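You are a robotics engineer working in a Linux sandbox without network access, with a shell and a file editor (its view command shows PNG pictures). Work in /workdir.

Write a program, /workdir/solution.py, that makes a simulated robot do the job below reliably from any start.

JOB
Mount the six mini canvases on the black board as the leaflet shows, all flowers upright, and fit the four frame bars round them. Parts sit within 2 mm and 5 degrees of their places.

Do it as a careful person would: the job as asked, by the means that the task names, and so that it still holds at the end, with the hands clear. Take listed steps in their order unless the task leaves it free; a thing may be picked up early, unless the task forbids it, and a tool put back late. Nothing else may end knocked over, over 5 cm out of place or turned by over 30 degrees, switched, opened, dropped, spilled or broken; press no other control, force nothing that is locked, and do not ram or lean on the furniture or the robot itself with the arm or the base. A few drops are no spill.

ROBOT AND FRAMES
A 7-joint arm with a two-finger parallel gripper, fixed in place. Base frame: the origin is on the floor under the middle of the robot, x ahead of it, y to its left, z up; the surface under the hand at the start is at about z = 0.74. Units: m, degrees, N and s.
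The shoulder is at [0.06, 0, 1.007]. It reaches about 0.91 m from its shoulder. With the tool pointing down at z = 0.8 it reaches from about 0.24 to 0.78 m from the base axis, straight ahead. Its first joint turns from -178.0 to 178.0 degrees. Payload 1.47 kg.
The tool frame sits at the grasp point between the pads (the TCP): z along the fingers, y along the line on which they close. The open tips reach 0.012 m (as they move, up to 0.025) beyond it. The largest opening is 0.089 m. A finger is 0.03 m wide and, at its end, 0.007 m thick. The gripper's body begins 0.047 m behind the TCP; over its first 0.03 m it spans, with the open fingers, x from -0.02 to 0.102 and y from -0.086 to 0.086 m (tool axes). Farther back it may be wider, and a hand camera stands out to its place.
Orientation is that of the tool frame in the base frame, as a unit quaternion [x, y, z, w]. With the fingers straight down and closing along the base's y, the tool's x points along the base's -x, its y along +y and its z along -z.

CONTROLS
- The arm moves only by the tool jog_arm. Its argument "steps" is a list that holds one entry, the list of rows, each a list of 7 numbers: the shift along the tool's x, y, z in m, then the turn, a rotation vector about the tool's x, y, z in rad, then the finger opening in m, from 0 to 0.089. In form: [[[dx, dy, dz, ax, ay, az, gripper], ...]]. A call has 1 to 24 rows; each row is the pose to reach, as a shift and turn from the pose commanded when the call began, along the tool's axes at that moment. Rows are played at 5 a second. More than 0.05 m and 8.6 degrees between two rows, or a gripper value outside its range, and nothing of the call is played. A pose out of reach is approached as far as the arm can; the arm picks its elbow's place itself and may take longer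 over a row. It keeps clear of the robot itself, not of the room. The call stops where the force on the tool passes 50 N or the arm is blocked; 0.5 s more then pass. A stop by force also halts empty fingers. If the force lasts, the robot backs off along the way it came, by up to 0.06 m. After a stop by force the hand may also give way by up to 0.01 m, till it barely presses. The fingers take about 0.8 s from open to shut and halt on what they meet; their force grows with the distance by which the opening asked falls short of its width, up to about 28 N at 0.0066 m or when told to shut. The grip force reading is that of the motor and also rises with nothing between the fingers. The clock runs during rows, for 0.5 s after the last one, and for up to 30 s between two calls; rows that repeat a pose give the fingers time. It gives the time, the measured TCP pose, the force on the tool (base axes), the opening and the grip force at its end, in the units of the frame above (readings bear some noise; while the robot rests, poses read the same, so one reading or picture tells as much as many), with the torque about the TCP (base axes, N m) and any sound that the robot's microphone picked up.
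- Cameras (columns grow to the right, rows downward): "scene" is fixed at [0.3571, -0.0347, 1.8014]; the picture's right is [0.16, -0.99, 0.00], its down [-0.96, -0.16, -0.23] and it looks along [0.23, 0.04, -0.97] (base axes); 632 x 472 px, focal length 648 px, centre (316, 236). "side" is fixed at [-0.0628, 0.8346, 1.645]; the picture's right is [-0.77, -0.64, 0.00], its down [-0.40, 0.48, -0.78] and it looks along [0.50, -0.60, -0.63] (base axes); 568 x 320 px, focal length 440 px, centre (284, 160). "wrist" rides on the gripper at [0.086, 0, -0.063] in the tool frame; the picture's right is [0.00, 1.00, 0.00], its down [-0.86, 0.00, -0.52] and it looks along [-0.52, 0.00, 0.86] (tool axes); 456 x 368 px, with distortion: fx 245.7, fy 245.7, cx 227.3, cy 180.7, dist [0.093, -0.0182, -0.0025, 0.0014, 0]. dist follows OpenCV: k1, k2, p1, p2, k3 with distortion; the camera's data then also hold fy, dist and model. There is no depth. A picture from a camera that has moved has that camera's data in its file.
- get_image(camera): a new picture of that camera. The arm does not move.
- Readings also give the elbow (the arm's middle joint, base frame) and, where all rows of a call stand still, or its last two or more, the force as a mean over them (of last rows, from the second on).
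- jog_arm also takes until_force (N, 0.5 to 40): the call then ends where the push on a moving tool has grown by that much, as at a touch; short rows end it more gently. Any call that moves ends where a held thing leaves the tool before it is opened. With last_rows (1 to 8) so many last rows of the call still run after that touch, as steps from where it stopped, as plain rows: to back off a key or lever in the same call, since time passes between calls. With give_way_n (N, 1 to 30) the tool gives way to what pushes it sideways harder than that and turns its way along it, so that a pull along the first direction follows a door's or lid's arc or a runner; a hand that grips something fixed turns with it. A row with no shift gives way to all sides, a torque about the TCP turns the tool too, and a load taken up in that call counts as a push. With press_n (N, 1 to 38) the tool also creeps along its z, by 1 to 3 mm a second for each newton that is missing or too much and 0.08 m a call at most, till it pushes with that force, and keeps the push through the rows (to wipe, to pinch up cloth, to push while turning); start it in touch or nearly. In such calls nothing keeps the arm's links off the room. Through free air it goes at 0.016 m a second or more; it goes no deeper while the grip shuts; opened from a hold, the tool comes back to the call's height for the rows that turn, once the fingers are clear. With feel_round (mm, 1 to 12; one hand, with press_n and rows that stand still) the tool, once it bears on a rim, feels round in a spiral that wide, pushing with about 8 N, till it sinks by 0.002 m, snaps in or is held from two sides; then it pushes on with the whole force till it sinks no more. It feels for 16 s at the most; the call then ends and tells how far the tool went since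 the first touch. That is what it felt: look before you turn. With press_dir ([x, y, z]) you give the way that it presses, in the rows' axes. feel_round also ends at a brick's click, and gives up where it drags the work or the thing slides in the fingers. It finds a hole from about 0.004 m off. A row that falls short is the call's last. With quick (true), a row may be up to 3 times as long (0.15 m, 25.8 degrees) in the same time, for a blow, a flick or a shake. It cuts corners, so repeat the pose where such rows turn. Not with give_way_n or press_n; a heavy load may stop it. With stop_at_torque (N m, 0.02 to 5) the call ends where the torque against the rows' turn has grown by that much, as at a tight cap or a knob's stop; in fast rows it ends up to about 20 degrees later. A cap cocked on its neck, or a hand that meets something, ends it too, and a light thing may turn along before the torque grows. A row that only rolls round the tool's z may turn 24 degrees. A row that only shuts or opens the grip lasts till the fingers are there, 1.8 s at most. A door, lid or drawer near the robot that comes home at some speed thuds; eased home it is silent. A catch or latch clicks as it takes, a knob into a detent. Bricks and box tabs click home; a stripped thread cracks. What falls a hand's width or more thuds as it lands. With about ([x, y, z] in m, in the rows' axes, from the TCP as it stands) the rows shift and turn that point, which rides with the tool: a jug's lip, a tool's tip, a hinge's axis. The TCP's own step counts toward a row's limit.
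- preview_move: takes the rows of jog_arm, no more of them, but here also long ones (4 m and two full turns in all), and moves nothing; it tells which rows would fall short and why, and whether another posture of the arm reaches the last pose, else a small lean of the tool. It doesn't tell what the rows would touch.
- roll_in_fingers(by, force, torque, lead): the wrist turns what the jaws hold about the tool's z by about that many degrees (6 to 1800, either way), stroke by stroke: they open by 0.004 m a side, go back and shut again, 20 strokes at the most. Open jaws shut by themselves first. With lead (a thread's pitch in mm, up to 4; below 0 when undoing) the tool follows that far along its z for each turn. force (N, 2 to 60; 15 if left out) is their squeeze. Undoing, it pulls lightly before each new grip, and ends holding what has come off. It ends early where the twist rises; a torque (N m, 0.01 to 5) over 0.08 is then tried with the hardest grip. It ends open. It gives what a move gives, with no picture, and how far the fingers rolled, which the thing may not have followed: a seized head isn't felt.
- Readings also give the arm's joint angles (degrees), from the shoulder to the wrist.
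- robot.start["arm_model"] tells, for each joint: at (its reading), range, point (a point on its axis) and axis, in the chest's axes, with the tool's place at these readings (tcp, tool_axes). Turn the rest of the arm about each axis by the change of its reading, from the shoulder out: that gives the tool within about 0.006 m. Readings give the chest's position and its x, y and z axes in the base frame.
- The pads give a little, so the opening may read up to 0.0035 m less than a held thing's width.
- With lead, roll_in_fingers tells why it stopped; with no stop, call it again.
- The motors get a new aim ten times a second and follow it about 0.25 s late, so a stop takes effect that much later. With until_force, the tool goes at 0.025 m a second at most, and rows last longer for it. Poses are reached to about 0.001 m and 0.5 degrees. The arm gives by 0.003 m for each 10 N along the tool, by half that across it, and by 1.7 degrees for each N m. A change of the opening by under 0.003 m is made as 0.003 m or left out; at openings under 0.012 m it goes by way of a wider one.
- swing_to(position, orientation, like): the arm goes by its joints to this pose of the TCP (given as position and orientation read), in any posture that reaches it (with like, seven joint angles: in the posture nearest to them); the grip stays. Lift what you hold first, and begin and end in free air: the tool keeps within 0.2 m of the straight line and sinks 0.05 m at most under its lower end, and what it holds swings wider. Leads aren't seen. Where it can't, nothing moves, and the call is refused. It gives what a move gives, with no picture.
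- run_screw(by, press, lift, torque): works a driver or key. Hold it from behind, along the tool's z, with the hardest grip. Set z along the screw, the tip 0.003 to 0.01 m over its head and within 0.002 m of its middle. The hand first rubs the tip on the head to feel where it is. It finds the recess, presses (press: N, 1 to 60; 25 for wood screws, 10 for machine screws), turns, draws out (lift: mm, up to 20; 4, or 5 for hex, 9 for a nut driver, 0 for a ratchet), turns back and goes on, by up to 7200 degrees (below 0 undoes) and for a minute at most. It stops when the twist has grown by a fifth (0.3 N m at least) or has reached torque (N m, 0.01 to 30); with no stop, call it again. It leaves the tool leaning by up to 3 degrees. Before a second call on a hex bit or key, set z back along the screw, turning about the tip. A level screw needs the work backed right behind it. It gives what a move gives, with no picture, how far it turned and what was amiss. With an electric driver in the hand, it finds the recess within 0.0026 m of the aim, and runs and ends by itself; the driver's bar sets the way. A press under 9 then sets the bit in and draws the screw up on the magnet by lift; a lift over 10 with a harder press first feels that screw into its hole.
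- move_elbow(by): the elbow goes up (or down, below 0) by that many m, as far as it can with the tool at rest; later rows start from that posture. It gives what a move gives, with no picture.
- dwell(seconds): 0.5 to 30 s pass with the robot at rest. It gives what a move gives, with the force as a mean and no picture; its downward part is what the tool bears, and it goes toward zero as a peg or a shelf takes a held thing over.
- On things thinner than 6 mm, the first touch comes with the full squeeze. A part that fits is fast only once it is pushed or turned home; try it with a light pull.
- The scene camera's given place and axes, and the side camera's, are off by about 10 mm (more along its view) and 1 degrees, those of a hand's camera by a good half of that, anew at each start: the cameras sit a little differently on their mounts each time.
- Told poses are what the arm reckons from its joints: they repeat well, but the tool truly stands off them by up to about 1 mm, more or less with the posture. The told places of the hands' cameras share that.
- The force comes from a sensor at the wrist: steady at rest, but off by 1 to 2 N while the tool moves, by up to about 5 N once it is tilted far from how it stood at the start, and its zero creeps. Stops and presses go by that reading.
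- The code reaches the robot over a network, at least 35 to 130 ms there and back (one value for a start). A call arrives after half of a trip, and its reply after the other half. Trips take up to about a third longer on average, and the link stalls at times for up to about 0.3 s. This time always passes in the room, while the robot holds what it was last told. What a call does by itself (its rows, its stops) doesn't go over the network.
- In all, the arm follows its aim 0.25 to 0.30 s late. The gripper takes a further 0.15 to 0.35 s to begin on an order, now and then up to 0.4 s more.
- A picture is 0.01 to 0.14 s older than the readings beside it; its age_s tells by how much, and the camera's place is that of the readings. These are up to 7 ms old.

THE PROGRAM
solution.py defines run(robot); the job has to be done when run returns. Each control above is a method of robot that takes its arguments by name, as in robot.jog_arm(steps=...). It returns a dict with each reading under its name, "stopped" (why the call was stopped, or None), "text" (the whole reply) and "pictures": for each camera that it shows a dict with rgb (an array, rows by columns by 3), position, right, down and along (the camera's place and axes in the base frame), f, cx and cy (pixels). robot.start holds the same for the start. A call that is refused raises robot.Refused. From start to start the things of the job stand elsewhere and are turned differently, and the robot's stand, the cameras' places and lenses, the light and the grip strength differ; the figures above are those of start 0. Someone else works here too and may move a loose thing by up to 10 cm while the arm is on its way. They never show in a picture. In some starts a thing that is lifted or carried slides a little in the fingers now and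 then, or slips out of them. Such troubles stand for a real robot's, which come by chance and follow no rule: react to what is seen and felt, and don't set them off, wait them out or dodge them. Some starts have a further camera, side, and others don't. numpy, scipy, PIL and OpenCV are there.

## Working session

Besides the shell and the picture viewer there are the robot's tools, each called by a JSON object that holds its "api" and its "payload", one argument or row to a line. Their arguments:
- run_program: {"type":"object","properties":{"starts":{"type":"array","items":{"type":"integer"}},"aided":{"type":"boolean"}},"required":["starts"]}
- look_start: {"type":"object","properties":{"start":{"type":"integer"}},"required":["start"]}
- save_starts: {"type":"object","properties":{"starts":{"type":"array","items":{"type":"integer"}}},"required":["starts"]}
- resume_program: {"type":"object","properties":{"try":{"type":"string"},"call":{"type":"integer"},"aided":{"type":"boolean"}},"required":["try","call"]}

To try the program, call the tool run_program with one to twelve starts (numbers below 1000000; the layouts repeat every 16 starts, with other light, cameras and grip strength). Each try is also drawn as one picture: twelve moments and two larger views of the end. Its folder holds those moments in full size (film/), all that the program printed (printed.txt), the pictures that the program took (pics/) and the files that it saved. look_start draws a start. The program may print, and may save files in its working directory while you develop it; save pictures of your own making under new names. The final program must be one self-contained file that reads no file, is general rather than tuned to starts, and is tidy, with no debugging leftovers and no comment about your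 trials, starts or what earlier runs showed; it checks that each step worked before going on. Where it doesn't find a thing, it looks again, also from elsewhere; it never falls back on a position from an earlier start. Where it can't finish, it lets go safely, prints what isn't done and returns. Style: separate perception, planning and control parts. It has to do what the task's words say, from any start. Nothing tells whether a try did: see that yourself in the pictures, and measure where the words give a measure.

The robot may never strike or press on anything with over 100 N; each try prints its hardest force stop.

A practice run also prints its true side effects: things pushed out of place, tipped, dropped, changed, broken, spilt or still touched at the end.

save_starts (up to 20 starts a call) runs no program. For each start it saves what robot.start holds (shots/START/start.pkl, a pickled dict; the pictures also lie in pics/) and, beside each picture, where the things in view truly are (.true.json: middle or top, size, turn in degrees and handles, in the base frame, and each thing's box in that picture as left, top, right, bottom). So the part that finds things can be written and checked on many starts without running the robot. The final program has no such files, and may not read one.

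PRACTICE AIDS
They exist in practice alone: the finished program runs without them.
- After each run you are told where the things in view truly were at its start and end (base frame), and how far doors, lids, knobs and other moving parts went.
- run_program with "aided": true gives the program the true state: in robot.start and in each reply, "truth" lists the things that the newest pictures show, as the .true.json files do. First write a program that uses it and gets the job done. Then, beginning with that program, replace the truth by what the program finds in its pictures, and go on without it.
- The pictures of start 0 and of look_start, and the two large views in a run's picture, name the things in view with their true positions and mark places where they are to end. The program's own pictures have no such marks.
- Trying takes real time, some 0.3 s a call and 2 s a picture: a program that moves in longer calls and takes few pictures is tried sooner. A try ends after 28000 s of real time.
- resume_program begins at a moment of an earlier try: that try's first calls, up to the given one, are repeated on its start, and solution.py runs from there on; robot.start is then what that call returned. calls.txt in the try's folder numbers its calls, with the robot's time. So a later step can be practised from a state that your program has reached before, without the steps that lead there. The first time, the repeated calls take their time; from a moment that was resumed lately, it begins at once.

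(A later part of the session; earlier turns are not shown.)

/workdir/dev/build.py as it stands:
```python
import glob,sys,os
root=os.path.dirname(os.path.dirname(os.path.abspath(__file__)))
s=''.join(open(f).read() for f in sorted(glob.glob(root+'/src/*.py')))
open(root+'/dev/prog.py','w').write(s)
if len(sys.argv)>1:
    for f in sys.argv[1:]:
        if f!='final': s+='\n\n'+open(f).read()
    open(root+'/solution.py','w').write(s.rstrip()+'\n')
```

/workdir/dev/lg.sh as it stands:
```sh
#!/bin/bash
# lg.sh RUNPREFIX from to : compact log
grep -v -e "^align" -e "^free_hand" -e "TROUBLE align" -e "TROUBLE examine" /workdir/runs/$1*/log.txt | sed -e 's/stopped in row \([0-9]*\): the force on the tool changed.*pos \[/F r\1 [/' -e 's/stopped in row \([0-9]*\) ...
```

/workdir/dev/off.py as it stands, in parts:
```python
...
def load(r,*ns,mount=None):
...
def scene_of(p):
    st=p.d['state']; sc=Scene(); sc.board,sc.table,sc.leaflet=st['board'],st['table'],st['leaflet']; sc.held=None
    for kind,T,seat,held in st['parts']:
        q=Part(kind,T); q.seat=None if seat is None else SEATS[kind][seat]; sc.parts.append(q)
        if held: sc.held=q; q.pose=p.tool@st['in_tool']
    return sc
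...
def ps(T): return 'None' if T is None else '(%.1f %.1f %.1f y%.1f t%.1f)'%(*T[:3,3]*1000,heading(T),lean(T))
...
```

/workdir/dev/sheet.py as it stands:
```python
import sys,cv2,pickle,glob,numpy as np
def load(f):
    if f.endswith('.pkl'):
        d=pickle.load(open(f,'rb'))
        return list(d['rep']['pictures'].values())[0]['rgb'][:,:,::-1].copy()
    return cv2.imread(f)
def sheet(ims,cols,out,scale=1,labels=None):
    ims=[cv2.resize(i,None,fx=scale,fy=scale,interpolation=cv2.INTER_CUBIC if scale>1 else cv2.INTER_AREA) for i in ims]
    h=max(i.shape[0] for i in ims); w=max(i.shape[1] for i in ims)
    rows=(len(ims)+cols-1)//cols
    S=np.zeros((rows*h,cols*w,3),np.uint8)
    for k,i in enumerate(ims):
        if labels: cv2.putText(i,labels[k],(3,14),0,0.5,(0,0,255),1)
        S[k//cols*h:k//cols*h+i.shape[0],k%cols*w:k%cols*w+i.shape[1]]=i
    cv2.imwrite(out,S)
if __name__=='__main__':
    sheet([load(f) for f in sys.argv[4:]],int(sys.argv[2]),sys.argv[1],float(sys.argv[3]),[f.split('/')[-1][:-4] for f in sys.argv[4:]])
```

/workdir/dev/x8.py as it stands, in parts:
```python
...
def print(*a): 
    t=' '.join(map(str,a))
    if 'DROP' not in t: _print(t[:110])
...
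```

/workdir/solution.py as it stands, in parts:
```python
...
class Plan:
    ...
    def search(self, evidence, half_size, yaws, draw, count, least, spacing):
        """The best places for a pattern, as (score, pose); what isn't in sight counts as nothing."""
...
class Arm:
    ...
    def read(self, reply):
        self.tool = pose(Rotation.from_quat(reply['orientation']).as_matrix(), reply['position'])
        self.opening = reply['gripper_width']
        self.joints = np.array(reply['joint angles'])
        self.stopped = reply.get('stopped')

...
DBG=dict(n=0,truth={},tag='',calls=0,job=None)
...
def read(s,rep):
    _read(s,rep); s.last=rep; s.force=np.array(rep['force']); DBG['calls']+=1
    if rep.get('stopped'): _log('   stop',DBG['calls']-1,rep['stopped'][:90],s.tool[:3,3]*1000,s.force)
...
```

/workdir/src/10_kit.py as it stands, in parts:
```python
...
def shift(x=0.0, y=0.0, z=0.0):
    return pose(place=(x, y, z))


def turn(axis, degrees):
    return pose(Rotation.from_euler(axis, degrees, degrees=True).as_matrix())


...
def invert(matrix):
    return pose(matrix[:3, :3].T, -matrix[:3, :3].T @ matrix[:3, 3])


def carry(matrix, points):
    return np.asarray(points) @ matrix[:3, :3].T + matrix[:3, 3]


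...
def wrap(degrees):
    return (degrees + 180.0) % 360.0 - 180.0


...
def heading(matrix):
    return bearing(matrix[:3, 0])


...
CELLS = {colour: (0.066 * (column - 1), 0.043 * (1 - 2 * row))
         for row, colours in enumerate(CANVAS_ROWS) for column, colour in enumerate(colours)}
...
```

{"api": "run_program", "payload": {
  "starts": [320,321,322,323,326,327,332,333],
  "aided": true
}}

```text
start 320: the program ran to its end; ended at 1322 s after 878 calls; force stops 0; side effects: none; picture: runs/042_start320/film.png
truly, at the start (base frame, m): backing board middle [0.604, 0.009, 0.753], turned -176.0 degrees; blue mini canvas middle [0.66, 0.301, 0.753], turned -88.0 degrees; teal mini canvas middle [0.516, 0.218, 0.753], turned -87.0 degrees; green mini canvas middle [0.657, 0.381, 0.753], turned -90.0 degrees; yellow mini canvas middle [0.551, 0.297, 0.753], turned -112.0 degrees; orange mini canvas middle [0.557, 0.378, 0.753], turned 90.0 degrees; pink mini canvas middle [0.699, 0.209, 0.753], turned -156.0 degrees; long frame bar middle [0.575, -0.179, 0.761], turned -176.0 degrees; short frame bar middle [0.606, -0.21, 0.761], turned -177.0 degrees; long frame bar middle [0.608, -0.26, 0.761], turned 3.0 degrees; short frame bar middle [0.593, -0.343, 0.76], turned -161.0 degrees; frame bar board middle [0.607, -0.235, 0.743], turned -87.0 degrees
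truly, at the end (base frame, m): backing board middle [0.604, 0.01, 0.753], turned -176.0 degrees; blue mini canvas middle [0.673, -0.028, 0.765], turned -176.0 degrees; teal mini canvas middle [0.607, -0.033, 0.765], turned -176.0 degrees; green mini canvas middle [0.541, -0.037, 0.765], turned -176.0 degrees; yellow mini canvas middle [0.535, 0.048, 0.765], turned -176.0 degrees; orange mini canvas middle [0.601, 0.053, 0.765], turned -176.0 degrees; pink mini canvas middle [0.667, 0.058, 0.765], turned -176.0 degrees; long frame bar middle [0.61, -0.088, 0.769], turned -176.0 degrees; short frame bar middle [0.715, 0.018, 0.769], turned -86.0 degrees; long frame bar middle [0.597, 0.108, 0.769], turned 4.0 degrees; short frame bar middle [0.493, 0.002, 0.769], turned 94.0 degrees; frame bar board middle [0.607, -0.235, 0.743], turned -87.0 degrees; float frame leaflet middle [0.882, 0.054, 0.873], turned -91.0 degrees; mini canvas board middle [0.61, 0.299, 0.743], turned -88.0 degrees
Trying again: the short frame bar is not in the fingers as it should be.
Trying again: the short frame bar is no longer where it was.
Done: the six canvases and the four frame bars sit in their places.
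pics 209 cpu 172
drops 8

start 321: the program ran to its end; ended at 657 s after 464 calls; force stops 0; side effects: none; picture: runs/042_start321/film.png
truly, at the start (base frame, m): backing board middle [0.578, -0.009, 0.753], turned -170.0 degrees; blue mini canvas middle [0.669, 0.285, 0.753], turned -93.0 degrees; teal mini canvas middle [0.557, 0.184, 0.753], turned 63.0 degrees; green mini canvas middle [0.673, 0.365, 0.753], turned -95.0 degrees; yellow mini canvas middle [0.462, 0.299, 0.747], turned -103.0 degrees; orange mini canvas middle [0.573, 0.37, 0.753], turned 85.0 degrees; pink mini canvas middle [0.692, 0.199, 0.753], turned 116.0 degrees; long frame bar middle [0.542, -0.189, 0.761], turned 177.0 degrees; short frame bar middle [0.61, -0.233, 0.761], turned 179.0 degrees; long frame bar middle [0.609, -0.283, 0.761], turned -1.0 degrees; short frame bar middle [0.58, -0.327, 0.761], turned -179.0 degrees; mini canvas board middle [0.619, 0.288, 0.743], turned -93.0 degrees
truly, at the end (base frame, m): backing board middle [0.579, -0.009, 0.753], turned -170.0 degrees; blue mini canvas middle [0.652, -0.04, 0.765], turned -170.0 degrees; teal mini canvas middle [0.587, -0.052, 0.765], turned -170.0 degrees; green mini canvas middle [0.522, -0.062, 0.765], turned -170.0 degrees; yellow mini canvas middle [0.507, 0.022, 0.765], turned -171.0 degrees; orange mini canvas middle [0.572, 0.033, 0.765], turned -170.0 degrees; pink mini canvas middle [0.637, 0.044, 0.765], turned -170.0 degrees; long frame bar middle [0.596, -0.106, 0.769], turned -171.0 degrees; short frame bar middle [0.47, -0.028, 0.769], turned 100.0 degrees; long frame bar middle [0.563, 0.087, 0.769], turned 10.0 degrees; short frame bar middle [0.689, 0.009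, 0.769], turned -81.0 degrees; frame bar board middle [0.609, -0.258, 0.743], turned -91.0 degrees; float frame leaflet middle [0.877, 0.003, 0.873], turned -86.0 degrees; mini canvas board middle [0.619, 0.288, 0.743], turned -93.0 degrees
Trying again: a move ended early (stopped in row 4: the held thing left the tool).
Done: the six canvases and the four frame bars sit in their places.
pics 109 cpu 87
drops 1

start 322: the program ran to its end; ended at 795 s after 525 calls; force stops 0; side effects: none; picture: runs/042_start322/film.png
truly, at the start (base frame, m): backing board middle [0.619, -0.007, 0.753], turned -91.0 degrees; blue mini canvas middle [0.657, 0.28, 0.753], turned -88.0 degrees; teal mini canvas middle [0.559, 0.197, 0.753], turned 94.0 degrees; green mini canvas middle [0.654, 0.36, 0.753], turned -90.0 degrees; yellow mini canvas middle [0.557, 0.277, 0.753], turned -88.0 degrees; orange mini canvas middle [0.481, 0.353, 0.751], turned -60.0 degrees; pink mini canvas middle [0.659, 0.2, 0.753], turned 94.0 degrees; long frame bar middle [0.597, -0.186, 0.761], turned -179.0 degrees; short frame bar middle [0.597, -0.236, 0.761], turned -179.0 degrees; long frame bar middle [0.598, -0.286, 0.761], turned 1.0 degrees; short frame bar middle [0.599, -0.336, 0.761], turned 1.0 degrees; mini canvas board middle [0.607, 0.279, 0.743], turned -88.0 degrees; yellow towel middle [0.585, 0.536, 0.762], its own corners [[0.529, 0.581, 0.741], [0.491, 0.496, 0.768], [0.517, 0.469, 0.741], [0.724, 0.474, 0.743]], 28% lying open
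truly, at the end (base frame, m): backing board middle [0.619, -0.007, 0.753], turned -91.0 degrees; blue mini canvas middle [0.663, 0.058, 0.765], turned -91.0 degrees; teal mini canvas middle [0.661, -0.008, 0.765], turned -91.0 degrees; green mini canvas middle [0.661, -0.074, 0.765], turned -91.0 degrees; yellow mini canvas middle [0.574, -0.072, 0.765], turned -92.0 degrees; orange mini canvas middle [0.576, -0.006, 0.765], turned -91.0 degrees; pink mini canvas middle [0.577, 0.06, 0.765], turned -91.0 degrees; long frame bar middle [0.717, -0.009, 0.769], turned -91.0 degrees; short frame bar middle [0.617, -0.118, 0.769], turned 179.0 degrees; long frame bar middle [0.521, -0.005, 0.769], turned 89.0 degrees; short frame bar middle [0.621, 0.104, 0.769], turned -1.0 degrees; frame bar board middle [0.598, -0.261, 0.743], turned -89.0 degrees; float frame leaflet middle [0.871, -0.005, 0.873], turned -93.0 degrees; mini canvas board middle [0.607, 0.279, 0.743], turned -88.0 degrees
Trying again: the green canvas is no longer where it was.
Done: the six canvases and the four frame bars sit in their places.
pics 128 cpu 132
drops 4

start 323: the program ran to its end; ended at 1849 s after 1217 calls; force stops 0; side effects: none; picture: runs/042_start323/film.png
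truly, at the start (base frame, m): backing board middle [0.513, -0.045, 0.753], turned 17.0 degrees; blue mini canvas middle [0.655, 0.24, 0.753], turned -90.0 degrees; teal mini canvas middle [0.547, 0.141, 0.753], turned 106.0 degrees; green mini canvas middle [0.655, 0.32, 0.753], turned -92.0 degrees; yellow mini canvas middle [0.555, 0.24, 0.753], turned -90.0 degrees; orange mini canvas middle [0.537, 0.325, 0.753], turned -149.0 degrees; pink mini canvas middle [0.707, 0.143, 0.752], turned -163.0 degrees; long frame bar middle [0.602, -0.246, 0.761], turned 173.0 degrees; short frame bar middle [0.596, -0.296, 0.761], turned 173.0 degrees; long frame bar middle [0.59, -0.345, 0.761], turned -7.0 degrees; short frame bar middle [0.628, -0.409, 0.761], turned 11.0 degrees; frame bar board middle [0.593, -0.321, 0.743], turned -97.0 degrees
truly, at the end (base frame, m): backing board middle [0.51, -0.043, 0.753], turned 17.0 degrees; blue mini canvas middle [0.586, -0.065, 0.765], turned -163.0 degrees; teal mini canvas middle [0.523, -0.084, 0.765], turned -163.0 degrees; green mini canvas middle [0.46, -0.103, 0.765], turned -163.0 degrees; yellow mini canvas middle [0.435, -0.02, 0.765], turned -164.0 degrees; orange mini canvas middle [0.498, -0.001, 0.765], turned -163.0 degrees; pink mini canvas middle [0.561, 0.018, 0.765], turned -163.0 degrees; long frame bar middle [0.538, -0.137, 0.769], turned -163.0 degrees; short frame bar middle [0.404, -0.074, 0.769], turned 106.0 degrees; long frame bar middle [0.483, 0.052, 0.769], turned 16.0 degrees; short frame bar middle [0.617, -0.01, 0.769], turned -73.0 degrees; frame bar board middle [0.593, -0.321, 0.743], turned -96.0 degrees; float frame leaflet middle [0.89, -0.039, 0.873], turned -89.0 degrees;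 mini canvas board middle [0.605, 0.24, 0.743], turned -90.0 degrees
Trying again: the yellow canvas does not go home.
Trying again: the pink canvas does not go home.
Done: the six canvases and the four frame bars sit in their places.
pics 312 cpu 348
drops 8

start 326: the program ran to its end; ended at 1949 s after 1193 calls; force stops 0; side effects: none; picture: runs/042_start326/film.png
truly, at the start (base frame, m): backing board middle [0.678, -0.053, 0.753], turned -91.0 degrees; blue mini canvas middle [0.689, 0.21, 0.753], turned -171.0 degrees; teal mini canvas middle [0.555, 0.136, 0.753], turned 130.0 degrees; green mini canvas middle [0.712, 0.315, 0.753], turned -95.0 degrees; yellow mini canvas middle [0.583, 0.231, 0.753], turned 82.0 degrees; orange mini canvas middle [0.612, 0.32, 0.753], turned 85.0 degrees; pink mini canvas middle [0.762, 0.119, 0.751], turned 70.0 degrees; long frame bar middle [0.643, -0.254, 0.761], turned -173.0 degrees; short frame bar middle [0.675, -0.287, 0.761], turned -173.0 degrees; long frame bar middle [0.655, -0.353, 0.761], turned 7.0 degrees; short frame bar middle [0.661, -0.403, 0.761], turned 7.0 degrees
truly, at the end (base frame, m): backing board middle [0.634, -0.051, 0.753], turned -91.0 degrees; blue mini canvas middle [0.679, 0.013, 0.765], turned -91.0 degrees; teal mini canvas middle [0.677, -0.052, 0.765], turned -91.0 degrees; green mini canvas middle [0.676, -0.118, 0.765], turned -91.0 degrees; yellow mini canvas middle [0.59, -0.116, 0.765], turned -91.0 degrees; orange mini canvas middle [0.592, -0.051, 0.765], turned -91.0 degrees; pink mini canvas middle [0.593, 0.015, 0.765], turned -91.0 degrees; long frame bar middle [0.733, -0.053, 0.769], turned -91.0 degrees; short frame bar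 middle [0.632, -0.163, 0.769], turned 179.0 degrees; long frame bar middle [0.536, -0.049, 0.769], turned 89.0 degrees; short frame bar middle [0.637, 0.06, 0.769], turned -1.0 degrees; frame bar board middle [0.652, -0.328, 0.743], turned -83.0 degrees; float frame leaflet middle [0.932, -0.012, 0.873], turned -90.0 degrees; mini canvas board middle [0.658, 0.237, 0.743], turned -93.0 degrees
Trying again: a move ended early (stopped in row 6: the held thing left the tool).
Trying again: a move ended early (stopped in row 3: the held thing left the tool).
Done: the six canvases and the four frame bars sit in their places.
pics 319 cpu 319
drops 8

start 327: the program ran to its end; ended at 851 s after 546 calls; force stops 0; side effects: none; picture: runs/042_start327/film.png
truly, at the start (base frame, m): backing board middle [0.658, 0.004, 0.753], turned 86.0 degrees; blue mini canvas middle [0.655, 0.29, 0.753], turned -90.0 degrees; teal mini canvas middle [0.55, 0.184, 0.753], turned -51.0 degrees; green mini canvas middle [0.655, 0.37, 0.753], turned -92.0 degrees; yellow mini canvas middle [0.555, 0.29, 0.753], turned -90.0 degrees; orange mini canvas middle [0.555, 0.37, 0.753], turned 88.0 degrees; pink mini canvas middle [0.661, 0.18, 0.753], turned 104.0 degrees; long frame bar middle [0.594, -0.176, 0.761], turned 179.0 degrees; short frame bar middle [0.593, -0.226, 0.761], turned 179.0 degrees; long frame bar middle [0.592, -0.276, 0.761], turned -1.0 degrees; short frame bar middle [0.591, -0.326, 0.761], turned -1.0 degrees; frame bar board middle [0.593, -0.251, 0.743], turned -91.0 degrees; red painting t-shirt middle [0.556, -0.528, 0.775], its own corners (two of the hem, then the upper outer ends) [[0.497, -0.553, 0.741], [0.547, -0.506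, 0.741], [0.662, -0.539, 0.741], [0.581, -0.568, 0.741]], the middle of its top edge [0.572, -0.55, 0.817], 17% lying open
truly, at the end (base frame, m): backing board middle [0.658, 0.004, 0.753], turned 86.0 degrees; blue mini canvas middle [0.705, 0.068, 0.765], turned -94.0 degrees; teal mini canvas middle [0.701, 0.001, 0.765], turned -94.0 degrees; green mini canvas middle [0.696, -0.064, 0.765], turned -94.0 degrees; yellow mini canvas middle [0.611, -0.059, 0.765], turned -94.0 degrees; orange mini canvas middle [0.616, 0.008, 0.765], turned -94.0 degrees; pink mini canvas middle [0.619, 0.073, 0.765], turned -94.0 degrees; long frame bar middle [0.56, 0.01, 0.769], turned 86.0 degrees; short frame bar middle [0.65, -0.107, 0.769], turned 176.0 degrees; long frame bar middle [0.756, -0.002, 0.769], turned -94.0 degrees; short frame bar middle [0.666, 0.116, 0.769], turned -4.0 degrees; frame bar board middle [0.592, -0.251, 0.743], turned -91.0 degrees; float frame leaflet middle [0.894, 0.026, 0.873], turned -88.0 degrees; mini canvas board middle [0.605, 0.29, 0.743], turned -90.0 degrees
Done: the six canvases and the four frame bars sit in their places.
pics 133 cpu 136
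drops 5

start 332: the program ran to its end; ended at 908 s after 561 calls; force stops 0; side effects: none; picture: runs/042_start332/film.png
truly, at the start (base frame, m): backing board middle [0.642, -0.051, 0.753], turned -96.0 degrees; blue mini canvas middle [0.664, 0.243, 0.753], turned -91.0 degrees; teal mini canvas middle [0.531, 0.165, 0.753], turned 168.0 degrees; green mini canvas middle [0.665, 0.323, 0.753], turned -93.0 degrees; yellow mini canvas middle [0.516, 0.247, 0.753], turned 84.0 degrees; orange mini canvas middle [0.538, 0.327, 0.753], turned 100.0 degrees; pink mini canvas middle [0.659, 0.132, 0.753], turned -180.0 degrees; long frame bar middle [0.5, -0.218, 0.761], turned -1.0 degrees; short frame bar middle [0.568, -0.257, 0.761], turned 179.0 degrees; long frame bar middle [0.606, -0.328, 0.761], turned 2.0 degrees; short frame bar middle [0.608, -0.378, 0.761], turned 2.0 degrees; frame bar board middle [0.605, -0.303, 0.743], turned -88.0 degrees; red painting t-shirt middle [0.556, -0.578, 0.775], its own corners (two of the hem, then the upper outer ends) [[0.497, -0.603, 0.741], [0.547, -0.556, 0.741], [0.662, -0.589, 0.741], [0.581, -0.618, 0.741]], the middle of its top edge [0.572, -0.6, 0.817], 17% lying open
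truly, at the end (base frame, m): backing board middle [0.642, -0.05, 0.753], turned -96.0 degrees; blue mini canvas middle [0.691, 0.011, 0.765], turned -96.0 degrees; teal mini canvas middle [0.684, -0.054, 0.765], turned -96.0 degrees; green mini canvas middle [0.678, -0.12, 0.765], turned -96.0 degrees; yellow mini canvas middle [0.592, -0.111, 0.765], turned -96.0 degrees; orange mini canvas middle [0.599, -0.046, 0.765], turned -96.0 degrees; pink mini canvas middle [0.606, 0.02, 0.765], turned -96.0 degrees; long frame bar middle [0.544, -0.041, 0.769], turned 84.0 degrees; short frame bar middle [0.631, -0.161, 0.769], turned 174.0 degrees; long frame bar middle [0.74, -0.061, 0.769], turned -96.0 degrees; short frame bar middle [0.654, 0.06, 0.769], turned -6.0 degrees; frame bar board middle [0.605, -0.303, 0.743], turned -88.0 degrees; float frame leaflet middle [0.882, -0.07, 0.873], turned -90.0 degrees; mini canvas board middle [0.614, 0.243, 0.743], turned -91.0 degrees
Done: the six canvases and the four frame bars sit in their places.
pics 141 cpu 141
drops 5

start 333: the program ran to its end; ended at 1738 s after 1073 calls; force stops 0; side effects: none; picture: runs/042_start333/film.png
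truly, at the start (base frame, m): backing board middle [0.624, 0.013, 0.753], turned -86.0 degrees; blue mini canvas middle [0.655, 0.29, 0.753], turned -90.0 degrees; teal mini canvas middle [0.626, 0.213, 0.753], turned -92.0 degrees; green mini canvas middle [0.655, 0.37, 0.753], turned -92.0 degrees; yellow mini canvas middle [0.556, 0.312, 0.753], turned -9.0 degrees; orange mini canvas middle [0.464, 0.371, 0.747], turned -16.0 degrees; pink mini canvas middle [0.712, 0.204, 0.752], turned -172.0 degrees; long frame bar middle [0.615, -0.162, 0.761], turned 177.0 degrees; short frame bar middle [0.612, -0.212, 0.761], turned 177.0 degrees; long frame bar middle [0.61, -0.262, 0.761], turned -3.0 degrees; short frame bar middle [0.615, -0.359, 0.755], turned 178.0 degrees; mini canvas board middle [0.605, 0.29, 0.743], turned -90.0 degrees
truly, at the end (base frame, m): backing board middle [0.623, 0.014, 0.753], turned -86.0 degrees; blue mini canvas middle [0.661, 0.083, 0.765], turned -86.0 degrees; teal mini canvas middle [0.666, 0.017, 0.765], turned -86.0 degrees; green mini canvas middle [0.671, -0.05, 0.765], turned -86.0 degrees; yellow mini canvas middle [0.585, -0.055, 0.765], turned -86.0 degrees; orange mini canvas middle [0.58, 0.011, 0.765], turned -86.0 degrees; pink mini canvas middle [0.576, 0.077, 0.765], turned -86.0 degrees; long frame bar middle [0.525, 0.006, 0.769], turned 94.0 degrees; short frame bar middle [0.631, -0.098, 0.769], turned -176.0 degrees; long frame bar middle [0.721, 0.021, 0.769], turned -86.0 degrees; short frame bar middle [0.615, 0.124, 0.769], turned 4.0 degrees; frame bar board middle [0.611, -0.238, 0.743], turned -92.0 degrees; float frame leaflet middle [0.886, -0.043, 0.873], turned -89.0 degrees; mini canvas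 board middle [0.605, 0.29, 0.743], turned -90.0 degrees
Trying again: something is in the way of the fingers at the short frame bar.
Trying again: something is in the way of the fingers at the short frame bar.
Trying again: something is in the way of the fingers at the short frame bar.
Trying again: something is in the way of the fingers at the short frame bar.
Done: the six canvases and the four frame bars sit in their places.
pics 324 cpu 313
drops 8
```

```bash
cd /workdir/dev; grep -n "does not go home" ../runs/042_start323/log.txt | head; ./lg.sh 042_start323 | grep -v "^examine\|^inspect" | grep -B34 -m1 "yellow canvas does not go home" | cut -c1-130
```

```text
192:  TROUBLE insert the yellow canvas does not go home
351:  TROUBLE insert the pink canvas does not go home
 stop 382 F r5 [502.2 -3.7 792. ] [-0.8 0.2 1.1]
 held sup 0.80 [-0.09 0.01 0.07] [-0.33 -0.02 -0.23] [-1.1 -1.1 -0.1 0.8 -0.5]
 board sup 0.74 [ 0.23 -0.19 0.2 ] [ 0.02 0.03 -0.04]
 stop 392 F r4 [501. -2.3 791.4] [ 0.1 -0.7 0.6]
 held sup 0.80 [-0.01 0.05 0.01] [ 0. -0.01 -0.01] [-0.8 -1.1 -0.7 0.4 -0.6]
 board sup 0.79 [ 0. 0.22 -0.16] [ 0.01 -0.04 0.07]
 stop 398 F r8 [500.5 -3.2 783.5] [0.6 0. 1.4]
 at release [0.66 0.3 0.93] F [0.4 1. 4.6]
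 board sup 0.82 [ 0.45 0.07 -0.51] [-0.04 -0.1 -0.05]
 confirm orange True [0.4 0.5 1.7] [-0.1 0.4 -0.2] [-0.8 -1.3 0.2 0.1 0.3]
 -> yellow(554.9 238.9 752.2 y-90.1 t1.0) s1.00 [-0.1 -1.1 -0.8 -0.1 1. ]
pick call 407 pic 100 yellow
 -> yellow(554.9 239.1 752.3 y-90.0 t0.3) s1.00 [-0.1 -0.9 -0.7 0. 0.3] open 65.5 w 50.1 pitch 0 cost 0.0 j [ 32. 29. -6. 109. 4. 
insert call 417 pic 101
 held sup 0.99 [-0.12 0.38 0.13] [-0.04 0.01 -0.27] [-0.9 -0.3 -0. 0.2 -0.8]
 board sup 0.80 [-0.22 -0.26 0.51] [-0.01 0.02 -0.09]
 held sup 0.98 [-0. 0.2 0.15] [0.09 0.02 0.07] [-0.6 -1.1 -0.5 0.3 0.2]
 board sup 0.85 [-0.44 -0.44 -0.11] [ 0. 0.01 -0.11]
 stop 427 F r5 [438.1 -21.5 791.4] [-0.9 -0.3 1.4]
 held sup 0.98 [0. 0.03 0.05] [ 0.01 0. -0.01] [-0.4 -1. -0.5 0.3 0.2]
 board sup 0.85 [0.17 0.11 0.03] [-0.01 0.03 -0.08]
 stop 437 F r5 [438.2 -21.1 791.9] [-0.7 -0.2 1. ]
 held sup 0.99 [ 0. -0. -0.01] [ 0.01 0.01 -0.02] [-0.3 -0.9 -0.4 -0.3 0.2]
 board sup 0.85 [ 0.28 -0.37 0.07] [-0.01 -0.01 -0.04]
 stop 447 F r5 [437.8 -21.5 791.3] [-0.3 -0.5 0.5]
 held sup 0.98 [-0.02 0.01 0.01] [-0.02 0. -0.03] [-0. -0.9 -0.6 -0.2 0.1]
 board sup 0.86 [-0.4 0.16 -0.04] [ 0. -0. 0.08]
 stop 457 F r5 [437.8 -20.3 792.1] [ 0.7 -2. 1. ]
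 held sup 0.99 [ 0. -0. -0.01] [ 0.02 0.01 -0.01] [-0.5 -1.3 -0.7 -0.3 0.4]
 board sup 0.85 [ 0.25 0.12 -0.11] [ 0.01 -0.01 -0.01]
 stop 467 F r5 [436.9 -21.6 790.9] [ 1.2 -1.6 -0.1]
 held sup 0.99 [-0.01 -0.04 -0.01] [-0.01 -0. -0.01] [-0.7 -0.9 -0.8 0.1 0.2]
 board sup 0.85 [ 1.46 -1.3 -0.07] [ 0.01 -0.02 -0.36]
 stop 477 F r4 [436.8 -19.2 792. ] [-0.5 -0.2 0.9]
 TROUBLE insert the yellow canvas does not go home
```

```bash
cd /workdir/dev; cat > t305.py <<'E'
from off import *
def rel(r,ns,kind):
    for p in load(r,*ns):
        sc=scene_of(p); T={t['name']:t for t in p.truth}; b=T.get('backing board'); c=T.get(kind+' mini canvas')
        if not(b and c): print(p.n,'none'); continue
        yaw=b['yaw']+180*(abs(wrap(b['yaw']-heading(sc.board)))>90)
        B=shift(*b['centre'])@turn('z',yaw); o=(carry(invert(B),c['centre'])[:2]-CELLS[kind])*1e3
        print(p.n,'canvas-seat',o,'yaw',wrap(c['yaw']-yaw),'z',c['centre'][2],'tilt',c['tilt'],'board est err',(sc.board[:2,3]-b['centre'][:2])*1e3,round(wrap(heading(sc.board)-yaw),1),b['centre'],ps(p.tool))
rel('042_start323',range(94,109),'orange') if 0 else None
rel('042_start323',range(101,109),'yellow')
E
python3 t305.py; ./lg.sh 042_start323 | grep -v "^examine\|^inspect" | grep -B26 -m1 "pink canvas does not go home" | cut -c1-110 | grep -v "board sup"; python3 off.py 042_start323 3 1.4 o 101 103 107
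```

```text
101 canvas-seat [-0.71  0.03] yaw -1.0 z 0.803 tilt 1 board est err [-0.58 -1.04] -0.7 [0.513, -0.044, 0.753] (437.1 -22.1 822.4 y-73.7 t179.8)
102 canvas-seat [-1.96 -0.63] yaw -1.0 z 0.779 tilt 0 board est err [-0.44 -0.72] -0.8 [0.513, -0.044, 0.753] (438.5 -21.6 797.8 y-73.7 t179.8)
103 canvas-seat [-2.25 -1.59] yaw -1.0 z 0.779 tilt 0 board est err [-0.14 -0.18] -0.9 [0.513, -0.044, 0.753] (438.6 -20.5 797.7 y-73.7 t179.8)
104 canvas-seat [-0.34 -2.17] yaw -1.0 z 0.778 tilt 0 board est err [-0.27 -0.33] -1.0 [0.513, -0.044, 0.753] (436.7 -20.4 796.8 y-74.3 t180.0)
105 canvas-seat [-0.05 -1.22] yaw -1.0 z 0.779 tilt 0 board est err [-0.64 -0.05] -1.0 [0.513, -0.044, 0.753] (437.0 -21.4 797.6 y-74.2 t179.9)
106 canvas-seat [-1.29 -1.88] yaw -1.0 z 0.779 tilt 0 board est err [-0.21 -0.1 ] -0.9 [0.513, -0.044, 0.753] (437.7 -20.8 797.5 y-74.3 t179.5)
107 canvas-seat [-0.25  0.22] yaw 0.0 z 0.779 tilt 0 board est err [ 0.58 -1.28] 0.1 [0.512, -0.043, 0.753] (436.4 -20.5 797.5 y-73.9 t179.7)
108 canvas-seat [ -25.26 -155.94] yaw 92.0 z 0.747 tilt 0 board est err [-1.19 -0.44] -0.3 [0.512, -0.043, 0.753] (526.5 -45.3 952.5 y-4.8 t172.7)
 -> pink(563.8 16.3 766.9 y-164.0 t12.8) s0.98 [-0.2 -0.7 -1.1 0. -0.2]
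 confirm pink False [-1. -0. 2.7] [ -1.1 -12.5 -0.1] [-0.2 -0.7 -1.2 0. -0.5]
pick call 726 pic 185 pink
 -> pink(564.0 16.5 767.1 y-164.1 t12.4) s0.98 [-0. -0.5 -0.9 -0.1 -0.6] open 59.5 w 50.4 pitch 15 cost 1.5 j 
insert call 738 pic 186
 held sup 0.75 [ 0.29 0.13 -0.68] [1.51 0.15 0.37] [-0.5 -1.2 -0.3 0.1 -1.4]
 held sup 0.86 [0.46 0.17 0.36] [-0.64 0.3 0.96] [-0.3 -1.7 0.1 1.2 -1.5]
 stop 748 F r5 [564.3 12.6 795.2] [-0.4 -0.7 0.5]
 held sup 0.89 [ 0.2 0.07 -0.01] [0. 0.15 0.4 ] [-1.5 -1.2 -0.2 1.3 -1.8]
 stop 758 F r5 [563.9 12.3 795.1] [-0.8 -0.8 0.7]
 held sup 0.89 [ 0.04 -0.01 -0.01] [-0.01 0.06 0.04] [-0.5 -1.1 -0.8 1.2 -1.9]
 stop 768 F r5 [564.4 12. 794.7] [-0.8 -0.5 0.8]
 held sup 0.90 [-0.04 -0. 0.01] [-0.14 0.03 -0.12] [-1.5 -1.7 -0.2 1.2 -1.7]
 stop 778 F r5 [563.5 13.1 794.9] [-0.1 -1.8 1.1]
 held sup 0.90 [-0.02 -0. 0.01] [-0.03 0.04 -0.05] [-1.4 -1.7 -0.6 1.4 -1.8]
 stop 788 F r6 [563.6 11.9 794.4] [ 0. -0.9 0.3]
 held sup 0.91 [-0.03 0. -0.01] [ 0.03 0.03 -0.06] [-0.6 -2. -0.5 1.3 -1.8]
 stop 798 F r4 [564.6 14.2 795.9] [-0.2 -0.6 0.4]
 TROUBLE insert the pink canvas does not go home
```

View /workdir/view/a.png

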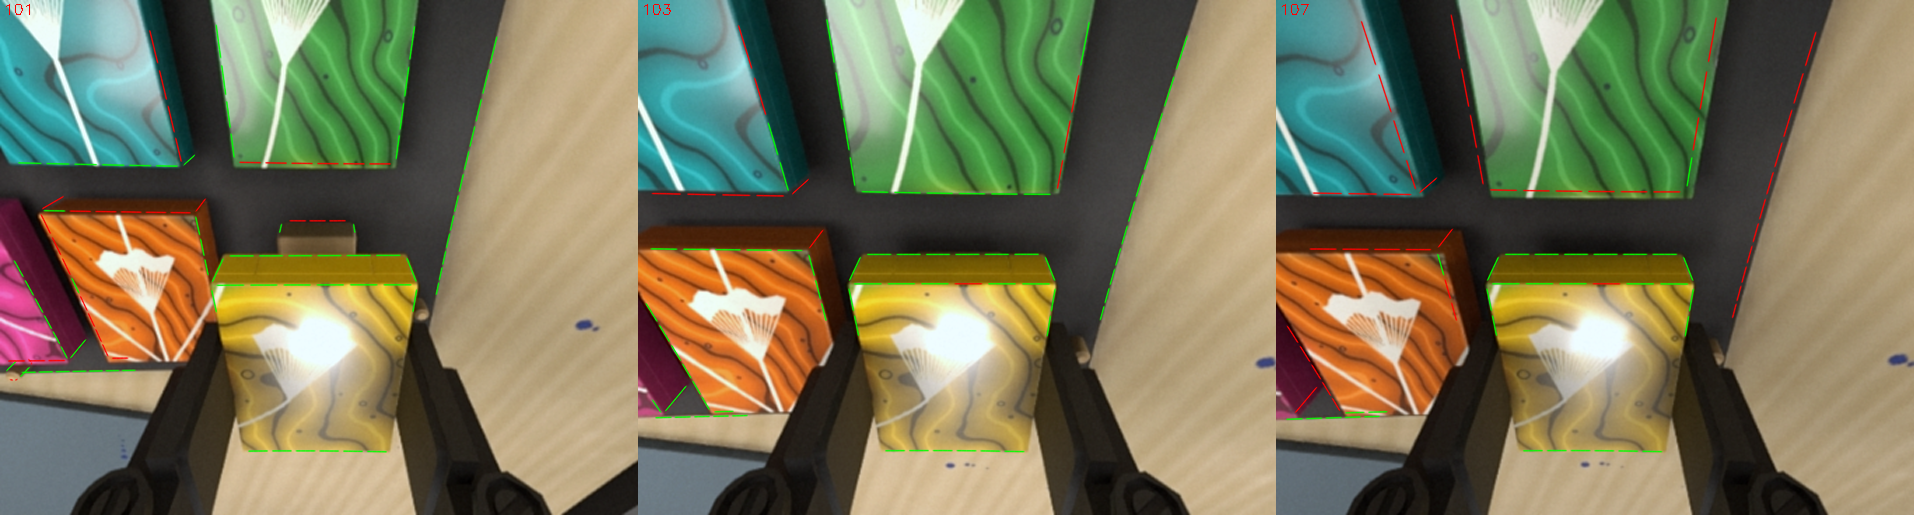

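```bash
cd /workdir/dev; python3 build.py final; cmp ../solution.py final_v3.py && md5sum ../solution.py; wc -l ../solution.py; python3 - <<'E'
import ast,re
s=open('/workdir/solution.py').read(); t=ast.parse(s)
names=[n.name for n in ast.walk(t) if isinstance(n,(ast.FunctionDef,ast.ClassDef))]+[x.id for n in t.body if isinstance(n,ast.Assign) for tg in n.targets for x in ast.walk(tg) if isinstance(x,ast.Name)]
print('unused',[n for n in set(names) if len(re.findall(r'\b'+n+r'\b',s))<2 and n not in('run','__init__')])
print([l for l in s.splitlines() if re.search(r'open\(|pickle|truth|DBG|start \d|trial',l)])
E
sed -n '/    def inspect/,/    # Handling/p;/    def make_room/,/    def push/p;/    def complete/,$p' ../src/60_job.py; sed -n '/    def push/,/    def slide_home/p' ../src/40_planning.py
```

```text
2bf9939cf5cb9db0bdf1739d27ce431e  ../solution.py
2031 ../solution.py
unused []
[]
    def inspect(self, kind):
        """Finds a loose part of a kind and measures it from close by; gives it and the pictures."""
        scene = self.scene
        radii, wanted = itertools.cycle(SURVEY_RADII), len(scene.free_seats(kind))
        for attempt in range(6):
            if len(scene.loose(kind)) < wanted:
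                self.survey(next(radii))
                wanted = 1
            doubtful = [bar for bar in scene.loose() if is_bar(kind) and is_bar(bar.kind)]
            if scene.loose(kind):
                part = min(scene.loose(kind), key=self.planner.urgency)
            elif doubtful:
                part = doubtful[attempt % len(doubtful)]
            else:
                continue
            part, pictures = self.examine(part)
            if part and part.kind == kind:
                return part, pictures
        raise Trouble(f'the {part_name(kind)} was not found')

    def examine(self, part):
        """Looks at a part from two sides, or four if in doubt; gives what lies there now, and the pictures."""
        aim, pictures = level(part.pose), []
        for axis in (1, 0):
            pictures += self.take_pair(part, aim[:3, axis])
            if not pictures:
                raise Trouble(f'the {part_name(part.kind)} is out of reach')
            self.scene.update(pictures, part)
            near = [other for other in self.scene.loose() if apart(other.pose, aim)[0] < 0.03
                    and (other.kind == part.kind or is_bar(other.kind) and is_bar(part.kind))]
            part = min(near, key=lambda other: apart(other.pose, aim)[0], default=part)
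            if near and part.support >= SURE and len(pictures) > 1:
                break
        return (part if near else None), pictures

    # Handling
    def make_room(self, part, pictures, places=()):
        """Removes what keeps a part from being taken to one of the places."""
        scene, planner = self.scene, self.planner
        if places and not any(planner.is_within_reach(part.kind, place) for place in places):
            self.pull_board(SHORT_PULLS + LONG_PULLS)
            return
        blockers = min((planner.in_the_way(part, place, 0.015) for place in places), key=len, default=[])
        neighbours = sorted((other for other in scene.loose() if other is not part and other.distance(part) < 0.02),
                            key=part.distance)
        self.take_overview(NEAR)
        for other in blockers + [part] + neighbours:
            if planner.transfer(other, planner.free_places(other, self.overview))[0]:
                other, pictures = self.examine(other)
                if other:
                    self.park(other, pictures)
                return
        if planner.is_trapped(part):
            self.pull_board(LONG_PULLS)
        else:
            self.push(part, planner.drag(part))

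    def push(self, part, plan):
    def complete(self, kinds):
        """Mounts these kinds of parts in their order, until a last look shows all of them in their places.

        After any trouble, what has been mounted so far is checked again.
        """
        attempts, is_disturbed = collections.Counter(), False
        while True:
            kind = next((kind for kind in kinds if self.scene.free_seats(kind)), None)
            stage = (kind, len(self.scene.fitted()))
            if attempts[stage] == MOST_ATTEMPTS:
                raise Trouble('the attempts are used up')
            self.planner.variety = 1.5 * min(attempts[stage], 8)
            attempts[stage] += 1
            try:
                if kind is not None:
                    self.mount(kind)
                elif self.check_board():
                    return
            except Trouble as trouble:
                print(f'Trying again: {trouble}.')
                self.free_hand()
                is_disturbed = True
            if is_disturbed and self.scene.is_board_clear():
                is_disturbed = False
                with contextlib.suppress(Trouble):
                    self.check_board()


def run(robot):
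    job = Job(robot)
    try:
        job.prepare()
        job.survey()
        job.complete(COLOURS)
        job.complete(KINDS)
        print('Done: the six canvases and the four frame bars sit in their places.')
    except Exception as trouble:
        missing = [part_name(kind) for kind in KINDS for _ in job.scene.free_seats(kind)]
        print(f'Stopped: {trouble}. Not done: {", ".join(missing) or "the last check"}.')
        with contextlib.suppress(Trouble):
            job.free_hand()
    def push(self, spot, slide, things):
        """The shut hand's pose on a spot from which it can make that slide, and the slide; or None."""
        options = []
        for yaw, pitch, (axis, share) in itertools.product((0, 90, 180, 270), PITCHES, (('y', 1.0), ('x', 0.47))):
            tool = spot @ shift(z=share * heel_drop(pitch)) @ down(yaw) @ turn(axis, pitch) @ shift(z=-tip_reach(0))
            options.append((self.whim() + (pitch / 11) ** 2 + self.effort(tool) + self.effort(slide @ tool), tool))
        for cost, tool in sorted(options, key=lambda option: option[0]):
            if cost < np.inf and all(self.can_release(end, 0.0, things) for end in (tool, slide @ tool)):
                return tool, slide
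        return None

    def drag(self, part):
        """A push that slides a part to where the fingers get round it, or else to where it has most room; or None."""
        rest, size = part.rest()
        top, things = part.pose @ rest @ shift(z=size[2] / 2), self.scene.things(part)
        rests_flat = lean(top) < 12
        spot = top if rests_flat else shift(*part.crest()) @ turn('z', heading(top))
        least_gap = min(part.distance_from(things), 0.001) - 0.001
        options = []
        for distance, angle in itertools.product((0.015, 0.03, 0.048), range(0, 360, 45)):
            slide = shift(*carry(turn('z', heading(top) + angle), (distance, 0, 0)))
            way = [Part(part.kind, step @ part.pose) for step in between(np.eye(4), slide, 0.005, 1.0)]
            gaps = [ghost.distance_from(things) for ghost in way]
            if min(gaps) > least_gap and self.leaflet_distance(way[-1].wire) > 0.005:
                stays_up = rests_flat and (size[1] > size[2] or angle % 180 == 0)
                frees = stays_up and self.can_take(way[-1], grasp_options(way[-1]), things)
                far_out = max(np.linalg.norm(way[-1].pose[:2, 3]) - 0.72, 0.0)
                cost = distance if frees else 0.1 - min(gaps[-1], 0.02) + abs(distance - 0.03) / 2 + far_out
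                options.append((cost + 0.008 * self.whim(), slide))
        plans = (self.push(spot, slide, things) for _, slide in sorted(options, key=lambda option: option[0]))
        return next(filter(None, plans), None)

    def slide_home(self, canvas, place):
```

```bash
cd /workdir; md5sum solution.py dev/final_v3.py; wc -l solution.py; grep -n "0\.47" solution.py; sed -n 1,140p solution.py
```

```text
2bf9939cf5cb9db0bdf1739d27ce431e  solution.py
2bf9939cf5cb9db0bdf1739d27ce431e  dev/final_v3.py
2031 solution.py
1367:        for yaw, pitch, (axis, share) in itertools.product((0, 90, 180, 270), PITCHES, (('y', 1.0), ('x', 0.47))):
"""Mounts six mini canvases on a backing board and fits the four frame bars round them.

Sections: geometry, the kit and the hand, perception, planning, control, the job.
Poses are 4 x 4 matrices; lengths are in metres and angles in degrees unless named otherwise.
"""
import collections
import contextlib
import functools
import itertools

import cv2
import numpy as np
from scipy.ndimage import gaussian_filter1d
from scipy.spatial.transform import Rotation


# ======================================================================================
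# Geometry
# ======================================================================================

def pose(rotation=np.eye(3), place=(0.0, 0.0, 0.0)):
    matrix = np.eye(4)
    matrix[:3, :3], matrix[:3, 3] = rotation, place
    return matrix


def shift(x=0.0, y=0.0, z=0.0):
    return pose(place=(x, y, z))


def turn(axis, degrees):
    return pose(Rotation.from_euler(axis, degrees, degrees=True).as_matrix())


def twist(step):
    """The pose for a shift and a rotation vector in radians."""
    return pose(Rotation.from_rotvec(step[3:6]).as_matrix(), step[:3])


def untwist(matrix):
    return np.r_[matrix[:3, 3], Rotation.from_matrix(matrix[:3, :3]).as_rotvec()]


def invert(matrix):
    return pose(matrix[:3, :3].T, -matrix[:3, :3].T @ matrix[:3, 3])


def carry(matrix, points):
    return np.asarray(points) @ matrix[:3, :3].T + matrix[:3, 3]


def carry_planes(matrix, planes):
    normals = planes[..., :3] @ matrix[:3, :3].T
    return np.concatenate([normals, (planes[..., 3] + normals @ matrix[:3, 3])[..., None]], -1)


def down(yaw, pitch=0.0):
    """The tool with its fingers down and its x axis heading along yaw; pitch leans the fingers that way."""
    return turn('z', yaw) @ turn('x', 180) @ turn('y', pitch)


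def level(matrix):
    return shift(*matrix[:3, 3]) @ turn('z', heading(matrix))


def wrap(degrees):
    return (degrees + 180.0) % 360.0 - 180.0


def bearing(vector):
    return np.degrees(np.arctan2(vector[1], vector[0]))


def heading(matrix):
    return bearing(matrix[:3, 0])


def lean(matrix):
    """The angle between a pose's z axis and straight up."""
    return np.degrees(np.arccos(np.clip(matrix[2, 2], -1.0, 1.0)))


def apart(first, second):
    """The distance and the angle between two poses."""
    step = untwist(invert(first) @ second)
    return np.linalg.norm(step[:3]), np.degrees(np.linalg.norm(step[3:]))


def is_near(first, second, distance, angle):
    return np.all(np.array(apart(first, second)) < (distance, angle))


def between(start, end, pace, turn_pace):
    """Evenly spaced poses on the straight way from start to end, the end included."""
    distance, angle = apart(start, end)
    count = int(max(distance / pace, angle / turn_pace)) + 1
    step = untwist(invert(start) @ end)
    return [start @ twist(step * (k + 1) / count) for k in range(count)]


def ramp(value, low, high):
    return np.clip((value - low) / (high - low), 0.0, 1.0)


def spread(x, y, z, roll, pitch, yaw):
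    """Standard deviations of a pose, given in millimetres and degrees."""
    return np.r_[np.array([x, y, z]) / 1000.0, np.radians([roll, pitch, yaw])]


def lattice(xs, ys, zs):
    return np.array(list(itertools.product(xs, ys, zs)), float)


def rectangle(length, width, x=0.0, y=0.0):
    return np.array([[-1, -1], [1, -1], [1, 1], [-1, 1]]) * [length / 2, width / 2] + [x, y]


def octagon(width, x, y):
    angles = np.arange(8) * np.pi / 4
    return np.c_[np.cos(angles), np.sin(angles)] * width / 2 / np.cos(np.pi / 8) + [x, y]


class Prism:
    """A convex solid: an anticlockwise outline drawn out along z, then put in its place."""

    MOST_FACES = 10

    def __init__(self, outline, bottom, top, place=np.eye(4)):
        outline = np.asarray(outline, float)
        n = len(outline)
        sides = np.roll(outline, -1, 0) - outline
        normals = np.c_[sides[:, 1], -sides[:, 0], np.zeros(n)] / np.linalg.norm(sides, axis=1)[:, None]
        planes = np.vstack([np.c_[normals, (normals[:, :2] * outline).sum(1)], [0, 0, 1, top], [0, 0, -1, -bottom]])
        self.planes = carry_planes(place, planes[np.minimum(np.arange(self.MOST_FACES), n + 1)])
        self.corners = carry(place, np.vstack([np.c_[outline, np.full(n, z)] for z in (top, bottom)]))
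        self.edges = [edge for i, j in zip(range(n), np.roll(range(n), -1))
                      for edge in ((i, j, i, n), (j + n, i + n, i, n + 1), (j, j + n, i, j))]

    def outline_points(self, pitch):
        runs = []
```

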